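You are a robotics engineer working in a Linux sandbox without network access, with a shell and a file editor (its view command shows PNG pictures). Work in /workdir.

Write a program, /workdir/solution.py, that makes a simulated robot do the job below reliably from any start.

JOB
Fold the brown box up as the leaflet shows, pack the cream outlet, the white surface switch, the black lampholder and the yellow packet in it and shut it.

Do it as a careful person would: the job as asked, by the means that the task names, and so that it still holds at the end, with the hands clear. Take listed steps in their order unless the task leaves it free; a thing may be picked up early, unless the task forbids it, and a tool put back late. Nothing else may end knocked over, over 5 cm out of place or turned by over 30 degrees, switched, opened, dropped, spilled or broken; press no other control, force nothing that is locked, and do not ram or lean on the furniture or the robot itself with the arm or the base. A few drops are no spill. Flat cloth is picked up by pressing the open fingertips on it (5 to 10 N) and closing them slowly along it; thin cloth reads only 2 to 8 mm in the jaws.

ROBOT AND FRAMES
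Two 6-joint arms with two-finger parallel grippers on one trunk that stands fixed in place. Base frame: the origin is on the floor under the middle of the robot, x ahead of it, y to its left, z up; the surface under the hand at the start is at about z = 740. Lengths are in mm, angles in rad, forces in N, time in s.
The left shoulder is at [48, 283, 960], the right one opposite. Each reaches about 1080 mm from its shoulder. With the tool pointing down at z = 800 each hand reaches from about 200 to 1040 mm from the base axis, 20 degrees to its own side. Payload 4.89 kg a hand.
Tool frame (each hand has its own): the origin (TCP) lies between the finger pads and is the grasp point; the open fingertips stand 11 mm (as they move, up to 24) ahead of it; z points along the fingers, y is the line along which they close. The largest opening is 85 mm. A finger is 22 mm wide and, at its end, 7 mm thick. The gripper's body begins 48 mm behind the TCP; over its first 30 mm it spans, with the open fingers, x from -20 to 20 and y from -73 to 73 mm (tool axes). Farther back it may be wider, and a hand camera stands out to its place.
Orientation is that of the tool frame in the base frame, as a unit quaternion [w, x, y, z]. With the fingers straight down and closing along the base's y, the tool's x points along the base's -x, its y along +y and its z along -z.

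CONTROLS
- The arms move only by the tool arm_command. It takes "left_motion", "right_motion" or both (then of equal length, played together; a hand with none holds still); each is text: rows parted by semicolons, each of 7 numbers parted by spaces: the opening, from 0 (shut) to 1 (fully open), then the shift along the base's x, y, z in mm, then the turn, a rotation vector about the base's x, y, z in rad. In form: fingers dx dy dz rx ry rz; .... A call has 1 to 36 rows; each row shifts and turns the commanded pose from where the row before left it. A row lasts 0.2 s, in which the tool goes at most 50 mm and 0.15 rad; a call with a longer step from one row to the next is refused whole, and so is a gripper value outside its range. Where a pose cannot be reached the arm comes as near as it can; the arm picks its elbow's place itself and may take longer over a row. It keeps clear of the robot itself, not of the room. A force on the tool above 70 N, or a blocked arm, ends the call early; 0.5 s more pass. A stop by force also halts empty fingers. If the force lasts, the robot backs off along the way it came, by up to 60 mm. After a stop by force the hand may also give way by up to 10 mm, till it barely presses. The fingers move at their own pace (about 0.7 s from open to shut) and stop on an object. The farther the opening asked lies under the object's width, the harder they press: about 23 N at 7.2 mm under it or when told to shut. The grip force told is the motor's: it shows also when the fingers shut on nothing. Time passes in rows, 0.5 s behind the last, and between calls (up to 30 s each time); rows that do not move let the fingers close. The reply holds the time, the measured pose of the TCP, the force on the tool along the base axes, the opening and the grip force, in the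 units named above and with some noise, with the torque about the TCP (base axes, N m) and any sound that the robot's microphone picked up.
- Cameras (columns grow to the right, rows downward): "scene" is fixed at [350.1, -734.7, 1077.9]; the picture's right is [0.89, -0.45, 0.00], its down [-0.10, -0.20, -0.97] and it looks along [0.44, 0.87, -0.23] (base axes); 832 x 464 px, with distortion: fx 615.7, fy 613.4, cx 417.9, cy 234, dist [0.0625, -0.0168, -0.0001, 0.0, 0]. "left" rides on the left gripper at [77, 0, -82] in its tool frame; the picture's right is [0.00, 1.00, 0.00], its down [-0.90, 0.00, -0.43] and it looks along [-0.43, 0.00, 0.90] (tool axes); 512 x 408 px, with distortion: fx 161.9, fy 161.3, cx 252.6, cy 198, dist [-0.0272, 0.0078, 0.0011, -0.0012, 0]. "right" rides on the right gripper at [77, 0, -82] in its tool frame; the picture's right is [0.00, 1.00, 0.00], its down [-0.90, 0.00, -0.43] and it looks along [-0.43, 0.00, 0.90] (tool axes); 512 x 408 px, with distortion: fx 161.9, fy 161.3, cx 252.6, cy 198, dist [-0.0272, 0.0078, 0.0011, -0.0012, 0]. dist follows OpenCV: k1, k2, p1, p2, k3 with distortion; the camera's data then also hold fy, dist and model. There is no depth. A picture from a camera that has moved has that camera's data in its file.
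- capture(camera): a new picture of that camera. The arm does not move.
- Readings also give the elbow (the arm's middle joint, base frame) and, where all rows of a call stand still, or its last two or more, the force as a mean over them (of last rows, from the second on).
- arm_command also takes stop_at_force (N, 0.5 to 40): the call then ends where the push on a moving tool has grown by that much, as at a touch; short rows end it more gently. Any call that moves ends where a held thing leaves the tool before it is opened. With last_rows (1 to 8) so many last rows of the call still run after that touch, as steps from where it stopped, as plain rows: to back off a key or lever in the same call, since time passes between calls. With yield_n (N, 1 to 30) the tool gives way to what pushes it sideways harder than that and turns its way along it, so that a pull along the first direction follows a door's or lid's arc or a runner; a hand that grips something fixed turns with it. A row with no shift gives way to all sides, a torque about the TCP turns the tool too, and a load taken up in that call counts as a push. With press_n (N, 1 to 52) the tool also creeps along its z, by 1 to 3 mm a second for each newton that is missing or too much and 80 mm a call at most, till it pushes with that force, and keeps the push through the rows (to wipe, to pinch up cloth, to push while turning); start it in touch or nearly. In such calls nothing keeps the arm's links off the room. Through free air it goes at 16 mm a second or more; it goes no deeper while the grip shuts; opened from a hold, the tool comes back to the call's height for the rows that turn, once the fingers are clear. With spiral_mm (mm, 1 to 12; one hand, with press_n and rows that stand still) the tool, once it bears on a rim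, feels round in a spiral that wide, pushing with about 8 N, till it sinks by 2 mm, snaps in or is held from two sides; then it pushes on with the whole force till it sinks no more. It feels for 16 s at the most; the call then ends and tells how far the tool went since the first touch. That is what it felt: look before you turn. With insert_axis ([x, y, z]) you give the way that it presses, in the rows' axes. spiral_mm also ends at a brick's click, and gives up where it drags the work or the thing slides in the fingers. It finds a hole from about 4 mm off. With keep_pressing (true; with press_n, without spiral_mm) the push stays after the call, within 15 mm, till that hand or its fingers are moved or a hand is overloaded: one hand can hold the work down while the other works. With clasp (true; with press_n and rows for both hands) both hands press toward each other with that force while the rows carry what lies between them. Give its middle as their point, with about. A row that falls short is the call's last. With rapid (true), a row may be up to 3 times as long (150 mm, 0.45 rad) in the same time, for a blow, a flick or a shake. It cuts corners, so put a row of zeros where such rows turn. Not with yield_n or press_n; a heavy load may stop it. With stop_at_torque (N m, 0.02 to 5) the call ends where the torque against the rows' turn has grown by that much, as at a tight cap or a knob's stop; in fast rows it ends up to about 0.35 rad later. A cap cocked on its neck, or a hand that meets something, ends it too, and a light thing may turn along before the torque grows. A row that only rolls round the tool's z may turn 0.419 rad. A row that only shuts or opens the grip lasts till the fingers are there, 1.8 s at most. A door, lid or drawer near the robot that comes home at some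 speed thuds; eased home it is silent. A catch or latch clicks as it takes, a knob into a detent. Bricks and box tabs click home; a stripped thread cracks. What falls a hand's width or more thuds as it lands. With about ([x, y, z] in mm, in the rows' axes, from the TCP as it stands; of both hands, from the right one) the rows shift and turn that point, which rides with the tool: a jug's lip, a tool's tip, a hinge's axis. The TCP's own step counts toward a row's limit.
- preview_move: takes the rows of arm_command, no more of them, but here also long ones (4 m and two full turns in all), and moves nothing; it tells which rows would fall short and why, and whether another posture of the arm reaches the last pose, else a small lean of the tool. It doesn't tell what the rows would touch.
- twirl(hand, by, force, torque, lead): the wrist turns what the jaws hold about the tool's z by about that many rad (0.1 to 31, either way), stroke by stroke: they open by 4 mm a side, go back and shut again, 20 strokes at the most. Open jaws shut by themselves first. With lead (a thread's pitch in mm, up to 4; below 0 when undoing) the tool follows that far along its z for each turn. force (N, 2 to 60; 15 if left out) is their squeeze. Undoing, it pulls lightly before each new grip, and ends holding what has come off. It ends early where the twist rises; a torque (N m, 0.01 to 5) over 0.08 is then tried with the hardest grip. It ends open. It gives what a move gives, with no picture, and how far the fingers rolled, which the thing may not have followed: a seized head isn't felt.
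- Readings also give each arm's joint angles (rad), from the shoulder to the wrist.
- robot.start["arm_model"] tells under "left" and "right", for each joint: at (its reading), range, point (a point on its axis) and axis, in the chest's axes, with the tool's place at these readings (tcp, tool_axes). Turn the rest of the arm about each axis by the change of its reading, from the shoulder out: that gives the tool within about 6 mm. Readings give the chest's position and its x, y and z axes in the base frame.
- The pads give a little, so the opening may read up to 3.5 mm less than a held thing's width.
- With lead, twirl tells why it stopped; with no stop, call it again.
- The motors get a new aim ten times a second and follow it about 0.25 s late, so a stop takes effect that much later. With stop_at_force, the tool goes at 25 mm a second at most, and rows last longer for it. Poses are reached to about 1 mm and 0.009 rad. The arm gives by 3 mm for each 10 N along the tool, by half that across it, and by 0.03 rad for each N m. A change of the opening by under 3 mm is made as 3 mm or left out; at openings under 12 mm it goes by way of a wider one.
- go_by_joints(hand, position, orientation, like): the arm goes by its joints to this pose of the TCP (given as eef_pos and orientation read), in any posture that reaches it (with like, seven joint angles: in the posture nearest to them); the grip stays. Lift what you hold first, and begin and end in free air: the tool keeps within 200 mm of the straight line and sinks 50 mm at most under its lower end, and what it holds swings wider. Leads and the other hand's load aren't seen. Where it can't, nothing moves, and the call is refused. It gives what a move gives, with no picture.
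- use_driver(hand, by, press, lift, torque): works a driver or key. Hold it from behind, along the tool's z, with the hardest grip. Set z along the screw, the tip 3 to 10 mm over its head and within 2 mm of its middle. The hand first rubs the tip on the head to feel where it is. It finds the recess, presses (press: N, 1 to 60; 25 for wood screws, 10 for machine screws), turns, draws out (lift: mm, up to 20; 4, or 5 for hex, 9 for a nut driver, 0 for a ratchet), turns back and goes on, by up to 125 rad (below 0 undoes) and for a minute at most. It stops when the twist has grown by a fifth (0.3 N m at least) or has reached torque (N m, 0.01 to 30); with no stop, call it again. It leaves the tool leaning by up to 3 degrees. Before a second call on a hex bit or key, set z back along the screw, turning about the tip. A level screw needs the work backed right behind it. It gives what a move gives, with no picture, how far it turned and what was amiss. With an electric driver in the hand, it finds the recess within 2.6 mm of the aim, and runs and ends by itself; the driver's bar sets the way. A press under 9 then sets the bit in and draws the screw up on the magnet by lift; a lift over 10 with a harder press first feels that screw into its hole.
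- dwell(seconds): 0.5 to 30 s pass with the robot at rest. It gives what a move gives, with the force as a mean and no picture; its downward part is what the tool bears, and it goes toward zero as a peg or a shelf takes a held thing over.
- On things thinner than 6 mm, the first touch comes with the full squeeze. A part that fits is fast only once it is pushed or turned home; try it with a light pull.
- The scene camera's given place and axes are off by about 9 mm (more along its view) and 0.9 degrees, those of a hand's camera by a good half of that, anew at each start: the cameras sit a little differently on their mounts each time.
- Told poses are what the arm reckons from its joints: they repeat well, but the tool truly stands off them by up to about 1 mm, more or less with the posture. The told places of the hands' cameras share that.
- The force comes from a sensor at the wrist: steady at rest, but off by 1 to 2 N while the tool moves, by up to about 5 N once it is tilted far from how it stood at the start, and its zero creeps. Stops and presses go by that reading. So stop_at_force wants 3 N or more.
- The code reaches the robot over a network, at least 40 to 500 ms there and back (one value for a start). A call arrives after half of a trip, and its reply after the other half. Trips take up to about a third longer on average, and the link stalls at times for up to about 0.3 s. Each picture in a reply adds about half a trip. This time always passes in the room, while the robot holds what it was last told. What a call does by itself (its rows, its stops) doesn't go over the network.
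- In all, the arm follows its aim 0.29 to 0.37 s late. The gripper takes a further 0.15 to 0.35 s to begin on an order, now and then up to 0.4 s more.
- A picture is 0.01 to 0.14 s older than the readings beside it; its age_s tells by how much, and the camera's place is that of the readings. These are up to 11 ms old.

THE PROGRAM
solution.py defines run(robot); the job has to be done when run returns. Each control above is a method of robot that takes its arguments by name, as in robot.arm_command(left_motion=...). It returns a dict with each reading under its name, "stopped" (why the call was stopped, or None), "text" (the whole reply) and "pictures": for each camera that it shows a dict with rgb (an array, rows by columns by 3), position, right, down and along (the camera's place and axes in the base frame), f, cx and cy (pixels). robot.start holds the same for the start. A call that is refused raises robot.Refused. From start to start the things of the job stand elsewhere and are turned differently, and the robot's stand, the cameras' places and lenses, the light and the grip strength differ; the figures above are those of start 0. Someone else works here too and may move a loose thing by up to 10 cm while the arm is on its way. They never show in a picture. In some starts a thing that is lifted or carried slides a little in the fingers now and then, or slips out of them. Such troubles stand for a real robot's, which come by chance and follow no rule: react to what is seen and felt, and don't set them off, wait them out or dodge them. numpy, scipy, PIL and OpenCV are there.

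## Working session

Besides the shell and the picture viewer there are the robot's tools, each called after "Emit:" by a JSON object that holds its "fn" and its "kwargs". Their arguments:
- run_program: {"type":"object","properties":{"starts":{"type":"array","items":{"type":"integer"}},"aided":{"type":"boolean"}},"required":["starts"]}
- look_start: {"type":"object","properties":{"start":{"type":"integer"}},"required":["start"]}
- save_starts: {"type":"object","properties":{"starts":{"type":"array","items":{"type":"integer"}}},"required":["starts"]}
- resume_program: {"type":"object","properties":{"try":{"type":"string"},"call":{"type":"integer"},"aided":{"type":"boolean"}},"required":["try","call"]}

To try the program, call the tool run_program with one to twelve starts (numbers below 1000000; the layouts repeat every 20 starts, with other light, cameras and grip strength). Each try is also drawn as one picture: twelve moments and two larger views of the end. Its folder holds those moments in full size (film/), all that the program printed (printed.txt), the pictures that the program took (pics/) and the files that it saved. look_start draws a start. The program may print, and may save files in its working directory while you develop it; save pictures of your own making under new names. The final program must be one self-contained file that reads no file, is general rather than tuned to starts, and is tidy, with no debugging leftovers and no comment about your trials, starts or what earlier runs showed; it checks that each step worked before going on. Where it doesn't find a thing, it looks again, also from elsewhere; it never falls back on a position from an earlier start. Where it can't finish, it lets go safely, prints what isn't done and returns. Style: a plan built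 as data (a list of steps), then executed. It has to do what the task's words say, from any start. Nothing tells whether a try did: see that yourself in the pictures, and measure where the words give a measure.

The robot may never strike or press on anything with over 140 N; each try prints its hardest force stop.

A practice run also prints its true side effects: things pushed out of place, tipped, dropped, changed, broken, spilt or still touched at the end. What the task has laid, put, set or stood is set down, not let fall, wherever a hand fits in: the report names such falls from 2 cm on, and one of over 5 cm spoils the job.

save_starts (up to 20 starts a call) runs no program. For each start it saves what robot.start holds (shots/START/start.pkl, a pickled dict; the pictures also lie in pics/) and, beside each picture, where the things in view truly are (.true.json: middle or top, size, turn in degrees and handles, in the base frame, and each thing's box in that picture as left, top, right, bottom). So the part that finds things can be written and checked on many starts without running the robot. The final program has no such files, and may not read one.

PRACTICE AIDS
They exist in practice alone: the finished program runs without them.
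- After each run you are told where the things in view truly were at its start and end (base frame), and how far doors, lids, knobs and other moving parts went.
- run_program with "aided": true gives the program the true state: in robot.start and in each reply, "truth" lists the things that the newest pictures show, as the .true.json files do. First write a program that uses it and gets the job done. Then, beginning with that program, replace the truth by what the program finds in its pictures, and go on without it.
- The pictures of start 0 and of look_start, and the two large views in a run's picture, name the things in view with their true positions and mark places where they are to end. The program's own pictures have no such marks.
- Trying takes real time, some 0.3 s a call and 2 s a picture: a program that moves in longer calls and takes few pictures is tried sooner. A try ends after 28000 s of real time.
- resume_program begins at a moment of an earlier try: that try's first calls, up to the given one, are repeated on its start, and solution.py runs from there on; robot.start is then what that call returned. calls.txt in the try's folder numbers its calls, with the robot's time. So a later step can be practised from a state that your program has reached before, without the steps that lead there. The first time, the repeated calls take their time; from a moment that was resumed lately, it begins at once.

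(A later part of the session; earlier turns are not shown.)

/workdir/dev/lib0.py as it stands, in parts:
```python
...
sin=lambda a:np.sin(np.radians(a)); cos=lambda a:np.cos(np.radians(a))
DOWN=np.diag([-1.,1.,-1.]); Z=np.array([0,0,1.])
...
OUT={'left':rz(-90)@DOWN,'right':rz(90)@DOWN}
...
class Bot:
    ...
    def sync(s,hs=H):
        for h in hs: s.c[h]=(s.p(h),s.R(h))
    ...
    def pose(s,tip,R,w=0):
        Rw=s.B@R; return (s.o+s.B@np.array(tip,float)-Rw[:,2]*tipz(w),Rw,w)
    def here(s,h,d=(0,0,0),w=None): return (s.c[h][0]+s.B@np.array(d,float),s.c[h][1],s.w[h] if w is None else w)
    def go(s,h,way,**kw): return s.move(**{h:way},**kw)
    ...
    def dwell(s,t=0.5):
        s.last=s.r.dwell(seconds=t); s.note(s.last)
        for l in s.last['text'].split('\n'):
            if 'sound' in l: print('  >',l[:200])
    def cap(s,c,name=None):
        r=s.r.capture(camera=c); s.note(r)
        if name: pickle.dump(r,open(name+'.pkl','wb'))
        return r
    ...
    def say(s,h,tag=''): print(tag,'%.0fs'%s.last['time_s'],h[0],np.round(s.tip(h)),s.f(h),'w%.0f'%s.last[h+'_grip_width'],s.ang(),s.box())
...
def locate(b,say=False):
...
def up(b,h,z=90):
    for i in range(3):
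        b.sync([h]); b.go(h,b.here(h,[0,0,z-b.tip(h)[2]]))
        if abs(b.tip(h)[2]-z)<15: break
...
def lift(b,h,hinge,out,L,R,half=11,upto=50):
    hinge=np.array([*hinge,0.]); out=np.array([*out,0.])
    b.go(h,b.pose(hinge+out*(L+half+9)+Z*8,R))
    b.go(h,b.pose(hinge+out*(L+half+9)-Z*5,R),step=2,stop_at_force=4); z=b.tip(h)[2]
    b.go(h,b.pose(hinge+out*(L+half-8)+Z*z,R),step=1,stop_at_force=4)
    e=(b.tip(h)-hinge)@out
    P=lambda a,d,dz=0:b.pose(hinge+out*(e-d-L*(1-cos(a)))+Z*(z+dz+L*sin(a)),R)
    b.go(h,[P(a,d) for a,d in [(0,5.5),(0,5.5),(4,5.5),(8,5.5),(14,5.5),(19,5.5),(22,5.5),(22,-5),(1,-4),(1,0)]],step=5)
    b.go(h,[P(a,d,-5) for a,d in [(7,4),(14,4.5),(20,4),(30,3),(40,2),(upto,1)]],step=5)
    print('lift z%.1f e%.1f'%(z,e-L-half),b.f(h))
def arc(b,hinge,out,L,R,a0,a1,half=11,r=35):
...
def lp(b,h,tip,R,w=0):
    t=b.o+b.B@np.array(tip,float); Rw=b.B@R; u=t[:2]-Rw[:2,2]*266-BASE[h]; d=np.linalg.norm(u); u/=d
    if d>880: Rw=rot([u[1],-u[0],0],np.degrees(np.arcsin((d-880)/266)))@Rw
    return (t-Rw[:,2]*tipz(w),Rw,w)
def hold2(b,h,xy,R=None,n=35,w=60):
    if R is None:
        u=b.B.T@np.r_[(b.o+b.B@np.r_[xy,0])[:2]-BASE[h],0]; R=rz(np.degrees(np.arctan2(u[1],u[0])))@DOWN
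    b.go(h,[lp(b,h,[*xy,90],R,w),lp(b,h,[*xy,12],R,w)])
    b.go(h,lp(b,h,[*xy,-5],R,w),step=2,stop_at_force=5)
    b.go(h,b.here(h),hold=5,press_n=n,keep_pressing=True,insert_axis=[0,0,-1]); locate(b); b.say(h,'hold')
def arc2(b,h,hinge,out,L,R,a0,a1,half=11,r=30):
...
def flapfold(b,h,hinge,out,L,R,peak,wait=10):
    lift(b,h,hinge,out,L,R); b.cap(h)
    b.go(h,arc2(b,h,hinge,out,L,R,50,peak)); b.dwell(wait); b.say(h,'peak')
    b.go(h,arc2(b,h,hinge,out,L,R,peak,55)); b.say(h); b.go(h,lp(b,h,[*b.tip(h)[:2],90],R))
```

Emit:
{"fn": "resume_program", "kwargs": {"try": "031_start0", "call": 239, "aided": true}}

```text
start 0: the program ran to its end; ended at 582 s after 47 calls; force stops 0; side effects: set box lid is still touched; picture: runs/032_start0/film.png
truly, at the start (base frame, mm): brown box middle [719.0, 238.0, 741.0], turned -98.0 degrees; cream outlet middle [730.0, -35.0, 765.0], turned -90.0 degrees; brown box inside top [721.0, 238.0, 743.0], turned -98.0 degrees; white surface switch middle [730.0, -127.0, 763.0], turned -90.0 degrees; black lampholder middle [625.0, -35.0, 766.0], turned -90.0 degrees; yellow packet middle [625.0, -127.0, 761.0], turned -90.0 degrees; small black board middle [680.0, -80.0, 745.0], turned -90.0 degrees; brown box inner wall middle [559.0, 262.0, 741.0], turned to -0.0 degrees (shut 90.0, open 0.0); card box leaflet middle [946.0, -180.0, 873.0], turned -88.0 degrees; brown box wall top middle [586.0, 258.0, 741.0], turned to -0.0 degrees (shut 90.0, open 0.0); brown box front wall middle [614.0, 254.0, 741.0], turned to -0.0 degrees (shut 90.0, open 0.0); brown box right front ear middle [596.0, 139.0, 741.0], turned to -0.0 degrees (shut 90.0, open 0.0); brown box left front ear middle [630.0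, 368.0, 741.0], turned to -0.0 degrees (shut 90.0, open 0.0); white face plate middle [790.0, -495.0, 757.0], turned -90.0 degrees; brown box right side middle [702.0, 123.0, 741.0], turned to 0.0 degrees (shut 90.0, open 0.0); brown box left side middle [736.0, 353.0, 741.0], turned to 0.0 degrees (shut 90.0, open 0.0)
truly, at the end (base frame, mm): brown box middle [576.0, 224.0, 742.0], turned -89.0 degrees; cream outlet middle [730.0, -35.0, 765.0], turned -90.0 degrees; brown box inside top [578.0, 224.0, 743.0], turned -89.0 degrees; white surface switch middle [730.0, -127.0, 763.0], turned -90.0 degrees; black lampholder middle [625.0, -35.0, 766.0], turned -90.0 degrees; yellow packet middle [625.0, -127.0, 761.0], turned -90.0 degrees; brown box lid flap middle [527.0, 223.0, 852.0], turned to 101.9 degrees (shut 90.0, open 0.0); brown box left lid wing middle [585.0, 311.0, 816.0], turned to 90.8 degrees (shut 90.0, open 0.0); brown box lid middle [598.0, 224.0, 830.0], turned to 65.1 degrees (shut 90.0, open 0.0); brown box left side middle [575.0, 315.0, 766.0], turned to 89.5 degrees (shut 90.0, open 0.0); brown box wall top middle [498.0, 223.0, 790.0], turned to 91.7 degrees (shut 90.0, open 0.0); brown box front wall middle [494.0, 223.0, 766.0], turned to 89.4 degrees (shut 90.0, open 0.0); brown box right lid wing middle [587.0, 136.0, 816.0], turned to 87.9 degrees (shut 90.0, open 0.0); brown box back wall middle [661.0, 225.0, 766.0], turned to 83.2 degrees (shut 90.0, open 0.0); brown box right side middle [577.0, 132.0, 766.0], turned to 89.5 degrees (shut 90.0, open 0.0); small black board middle [680.0, -80.0, 745.0], turned -90.0 degrees
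truly, parts that move: brown box inner wall turns from 90 (shut) to 0 (open) degrees: -0 at the start, -0 to 87.4 on the way, 87.4 at the end; brown box wall top turns from 90 (shut) to 0 (open) degrees: -0 at the start, -0 to 91.7 on the way, 91.7 at the end; brown box front wall turns from 90 (shut) to 0 (open) degrees: -0 at the start, -0 to 90 on the way, 89.4 at the end; brown box right front ear turns from 90 (shut) to 0 (open) degrees: -0 at the start, -0 to 89.7 on the way, 89.6 at the end; brown box left front ear turns from 90 (shut) to 0 (open) degrees: -0 at the start, -0 to -0 on the way, -0 at the end; brown box right side turns from 90 (shut) to 0 (open) degrees: 0 at the start, 0 to 89.5 on the way, 89.5 at the end; brown box left side turns from 90 (shut) to 0 (open) degrees: 0 at the start, 0 to 89.5 on the way, 89.5 at the end; brown box lid flap turns from 90 (shut) to 0 (open) degrees: 102.2 at the start, 101.9 to 103.2 on the way, 101.9 at the end
box [579. 223.] -1.1
 514s r [-80. -44.  51.] [-2.1 -1.7 19.6] w52 Rb=88 B=40 Lw=91 flap=102 [-0. -0.  1.] y0 t0
 518s l [209.  55. 146.] [ 1.  -0.1  0.6] w0 Rb=88 B=55 Lw=91 Rw=83 flap=102 [-0. -0.  1.] y0 t0
 520s l [162.  55. 170.] [ 0.9 -0.3  0.1] w0 Rb=88 lid=3 Lw=91 Rw=83 flap=102 [-0. -0.  2.] y0 t0
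 523s l [111.  55. 182.] [1.6 0.1 0. ] w0 Rb=89 lid=5 Lw=91 Rw=83 flap=102 [-0. -0.  2.] y0 t0
 524s l [ 82.  55. 181.] [1.6 0.4 0.4] w0 Rb=90 B=90 lid=6 Lw=91 Rw=83 flap=102 [-0. -0.  2.] y0 t0
 526s l [ 49.  55. 175.] [2.  0.1 0.7] w0 Lb=90 Rb=90 lid=19 Lw=91 Rw=83 flap=102 [-0. -0.  2.] y0 t0
 528s l [ 19.  55. 159.] [ 1.7 -0.1  0.5] w0 Lb=90 lid=34 Lw=91 Rw=83 flap=102 [-0. -0.  2.] y0 t0
 530s l [  1.  55. 145.] [1.7 0.4 1.2] w0 Lb=90 lid=44 Lw=91 Rw=86 flap=102 [-0. -0.  2.] y0 t0
 532s l [-14.  55. 127.] [1.2 0.2 1.2] w0 Lb=90 lid=54 Lw=91 Rw=87 flap=102 [-0. -0.  2.] y0 t0
 533s l [-25.  56. 108.] [ 1.  -0.7  1.3] w0 Lb=90 lid=64 Lw=91 Rw=87 flap=102 [-0. -0.  2.] y0 t0
 536s l [-25.  56. 108.] [ 0.6 -0.5  1.1] w0 Rb=90 B=90 lid=64 Lw=91 Rw=87 flap=102 [-2. -0.  1.] y1 t0
 538s l [-31.  55.  92.] [0.7 0.3 1.4] w0 Rb=90 B=90 lid=71 Lw=91 Rw=88 flap=102 [-2. -0.  1.] y1 t0
 539s l [-34.  55.  82.] [0.1 0.  1.8] w0 Rb=90 B=90 lid=76 Lw=91 Rw=88 flap=102 [-3.  1.  1.] y1 t0
 541s l [-36.  55.  71.] [ 0.3 -0.7  1.7] w0 Rb=90 B=90 lid=81 Lw=91 Rw=88 flap=102 [-3.  1.  1.] y1 t0
 542s l [-37.  55.  61.] [0.1 0.1 1.5] w0 Rb=90 B=90 lid=85 Lw=91 Rw=88 flap=102 [-3.  1.  1.] y2 t0
 543s l [-38.  55.  52.] [0.1 0.3 1.5] w0 Rb=90 B=90 lid=89 Lw=91 Rw=88 flap=102 [-3.  1.  1.] y2 t0
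 556s l [-37.  55.  46.] [-1.8  0.3 13.6] w0 Rb=90 B=90 lid=93 Lw=91 Rw=88 flap=103 [-3.  1.  1.] y2 t0
 558s l [-37.  55.  61.] [ 0.5 -0.2  0.6] w0 Rb=90 B=88 lid=87 Lw=91 Rw=88 flap=102 [-3.  1.  2.] y2 t0
 582s l [-18.  55. 121.] [ 0.2 -0.1  0.5] w0 Rb=89 B=83 lid=65 Lw=91 Rw=88 flap=102 [-3.  1.  2.] y2 t0
```

```bash
cd /workdir; cat >> dev/lib0.py <<'EOF'
QUIET=True
def raise_back(b):
    h='left'
    b.go('left',lp(b,'left',[260,87.5,100],ry(20)@DOWN,30))
    hold2(b,'right',(0,-45),OUT['right'],w=50)
    G=lambda a,w,back=0,y=87.5:b.pose(np.array([81.5,y,1.35])+ry(-a)@(np.array([130,0,16])+ry(20)@Z*back),ry(20-a)@DOWN,w)
    b.go(h,[G(0,44,50,92),G(0,44,0,92)]); b.go(h,G(0,0),hold=5)
    b.go(h,[G(x,0) for x in np.linspace(0,90,19)[1:]],turn=0.06); b.dwell(10)
    b.go(h,[G(x,0) for x in np.linspace(90,56,7)[1:]],turn=0.06); b.go(h,G(56,44,0,92),hold=5); b.go(h,G(56,44,60,92)); b.go(h,b.pose([130,170,230],DOWN,44)); up(b,'right'); b.cap('scene'); b.say(h,'raised')
def close1(b,upto=155):
    h='left'; y=55; R=DOWN
    b.go(h,lp(b,h,[290,y+60,220],R)); HR=ry(-15)@DOWN
    b.go('right',b.pose([-80,-45,100],HR,50)); b.go('right',b.pose([-80,-45,62],HR,50))
    b.go('right',b.pose([-80,-45,45],HR,50),step=2,stop_at_force=5)
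    b.go('right',b.here('right'),hold=5,press_n=20,keep_pressing=True,insert_axis=[0,0,-1])
    P=lambda a:lp(b,h,[81.5+202*cos(a)+12,y,202*sin(a)-20],R)
    b.go(h,lp(b,h,[290,y,100],R)); b.go(h,[P(a) for a in range(40,86,5)],step=10)
    b.go(h,[PL(b,a) for a in range(90,126,5)],step=10)
    for a in range(135,upto+1,10): b.go(h,[PL(b,a-5),PL(b,a)],step=6); b.cap('scene'); b.say(h)
def PL(b,a,r=130,y=55): return b.pose([81.5+r*cos(a)+11+1.35*sin(a),y,50.65+r*sin(a)-1.35*cos(a)],DOWN)
def close2(b):
    h='left'
    b.sync(); b.go('right',b.here('right',[-10,-10,25])); b.sync(); b.go('right',b.pose([-150,-150,120],DOWN))
    b.go(h,[PL(b,a) for a in (162,167,172,176)],step=5); b.dwell(1); b.say(h,'176')
    b.go(h,PL(b,180)); b.go(h,b.here(h),hold=5,press_n=8); b.dwell(10); b.cap('scene'); b.say(h,'pressed')
    b.sync()
    for dz in (10,10,20,20):
        b.go(h,b.here(h,[0,0,dz]),step=2); b.dwell(1); b.cap('scene'); b.say(h)
    b.dwell(20); b.say(h)
EOF
sed -i "s/    print('lift z%.1f e%.1f'/    if 0: print('lift z%.1f e%.1f'/; s/locate(b); b.say(h,'hold')/locate(b)/; s/b.dwell(wait); b.say(h,'peak')/b.dwell(wait)/" dev/lib0.py
cat > dev/e3.py <<'EOF'
def run(robot):
    b=Bot(robot); b.show=['B','lid','Lw','Rw','flap']; locate(b); b.cap('scene'); locate(b,True)
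    b.go('right',b.pose([60,-150,110],OUT['right'])); b.go('left',b.pose([300,100,90],OUT['left'])); b.go('left',lp(b,'left',[345,40,90],DOWN))
    hold2(b,'right',(165,-45))
    flapfold(b,'left',(283.6,35),(1,0),41.2,DOWN,172)
    b.go('left',b.pose([260,150,90],DOWN)); b.go('left',b.pose([225,150,90],OUT['left']))
    flapfold(b,'left',(225,87.5),(0,1),40.5,OUT['left'],PEAK)
    up(b,'right'); b.go('right',lp(b,'right',[195,-150,90],OUT['right']))
    hold2(b,'left',(215,45),OUT['left'],w=50)
    flapfold(b,'right',(195,-87.5),(0,-1),40.5,OUT['right'],PEAK)
    up(b,'left'); b.go('right',b.pose([30,-120,100],OUT['right'])); b.cap('scene')
    raise_back(b); close1(b); close2(b)
PEAK=134
EOF
cat dev/lib0.py dev/e3.py > solution.py
```

```text
(no output)
```

Emit:
{"fn": "resume_program", "kwargs": {"try": "025_start0", "call": 150, "aided": true}}

```text
start 0: the program ran to its end; ended at 552 s after 99 calls; force stops 1, the hardest at 74 N; side effects: set box on the floor; picture: runs/033_start0/film.png
truly, at the start (base frame, mm): brown box middle [719.0, 238.0, 741.0], turned -98.0 degrees; cream outlet middle [730.0, -35.0, 765.0], turned -90.0 degrees; brown box inside top [721.0, 238.0, 743.0], turned -98.0 degrees; white surface switch middle [730.0, -127.0, 763.0], turned -90.0 degrees; black lampholder middle [625.0, -35.0, 766.0], turned -90.0 degrees; yellow packet middle [625.0, -127.0, 761.0], turned -90.0 degrees; small black board middle [680.0, -80.0, 745.0], turned -90.0 degrees; brown box inner wall middle [559.0, 262.0, 741.0], turned to -0.0 degrees (shut 90.0, open 0.0); card box leaflet middle [946.0, -180.0, 873.0], turned -88.0 degrees; brown box wall top middle [586.0, 258.0, 741.0], turned to -0.0 degrees (shut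 90.0, open 0.0); brown box front wall middle [614.0, 254.0, 741.0], turned to -0.0 degrees (shut 90.0, open 0.0); brown box right front ear middle [596.0, 139.0, 741.0], turned to -0.0 degrees (shut 90.0, open 0.0); brown box left front ear middle [630.0, 368.0, 741.0], turned to -0.0 degrees (shut 90.0, open 0.0); white face plate middle [790.0, -495.0, 757.0], turned -90.0 degrees; brown box right side middle [702.0, 123.0, 741.0], turned to 0.0 degrees (shut 90.0, open 0.0); brown box left side middle [736.0, 353.0, 741.0], turned to 0.0 degrees (shut 90.0, open 0.0)
truly, at the end (base frame, mm): brown box middle [314.0, -9.0, 92.0], turned -12.0 degrees; cream outlet middle [730.0, -35.0, 765.0], turned -90.0 degrees; white surface switch middle [730.0, -127.0, 763.0], turned -90.0 degrees; black lampholder middle [625.0, -35.0, 766.0], turned -90.0 degrees; yellow packet middle [625.0, -127.0, 761.0], turned -90.0 degrees; small black board middle [680.0, -80.0, 745.0], turned -90.0 degrees
truly, parts that move: brown box inner wall turns from 90 (shut) to 0 (open) degrees: -0 at the start, -0 to 91.8 on the way, 91.8 at the end; brown box wall top turns from 90 (shut) to 0 (open) degrees: -0 at the start, -0 to 91.8 on the way, 87.4 at the end; brown box front wall turns from 90 (shut) to 0 (open) degrees: -0 at the start, -0 to 90.5 on the way, 89.4 at the end; brown box right front ear turns from 90 (shut) to 0 (open) degrees: -0 at the start, -0 to 90 on the way, 90 at the end; brown box left front ear turns from 90 (shut) to 0 (open) degrees: -0 at the start, -0 to -0 on the way, -0 at the end; brown box right side turns from 90 (shut) to 0 (open) degrees: 0 at the start, 0 to 89.5 on the way, 89.1 at the end; brown box left side turns from 90 (shut) to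 0 (open) degrees: 0 at the start, 0 to 89.5 on the way, 89.1 at the end; brown box right back ear turns from 90 (shut) to 0 (open) degrees: 88.5 at the start, 88.4 to 89.5 on the way, 89.5 at the end
box [577.2 220.8] -0.7
 341s l [319.  35.  23.] [-0.3 -0.1  0.4] w0 flap=102 [-0. -1.  2.] y1 t0
 375s l [225. 123.  23.] [ 0.4 -0.3  0.1] w0 Lw=79 flap=102 [1. 0. 2.] y-0 t0
 417s r [ 195. -123.   24.] [0.1 0.5 0.2] w0 Lw=79 Rw=76 flap=102 [0. 0. 2.] y-0 t0
raised 465s l [130. 170. 229.] [ 0.5 -0.1  0.4] w44 B=40 Lw=79 [1. 1. 1.] y-0 t0
 489s l [  4.  56. 149.] [ 7.9 -1.4 11.7] w0 lid=41 Lw=78 Rw=76 flap=102 [1. 1. 3.] y-0 t1
 491s l [ -2.  57. 150.] [24.7  2.7 47.8] w0 lid=42 Lw=77 Rw=75 flap=102 [-1.  3.  4.] y1 t2
STOP stopped in row 4 (left hand): the force on the tool passed its limit at 74 N (the readings are from after the stop); the commanded pose is now the measured one
 492s l [ -4.  58. 146.] [0.2 0.4 0.9] w0 lid=32 Lw=76 Rw=75 flap=102 [-23.  15.   1.] y19 t0
  > heard: thud
176 502s l [-37.  54.  61.] [0.6 0.1 0.7] w0  [-261. -233. -648.] y79 t82
pressed 515s l [-38.  54.  38.] [ 0.5 -0.2  0.6] w0  [-261. -233. -648.] y79 t82
 519s l [-38.  55.  47.] [0.5 0.  0.1] w0  [-261. -233. -648.] y79 t82
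 522s l [-38.  54.  58.] [ 0.5 -0.3  0.1] w0  [-261. -233. -648.] y79 t82
 527s l [-37.  54.  78.] [ 0.5 -0.2  0.5] w0  [-261. -233. -648.] y79 t82
 531s l [-38.  54.  98.] [ 0.3 -0.1 -0.2] w0  [-261. -233. -648.] y79 t82
 552s l [-38.  54.  98.] [ 0.  -0.2  0.4] w0  [-261. -233. -648.] y79 t82
```

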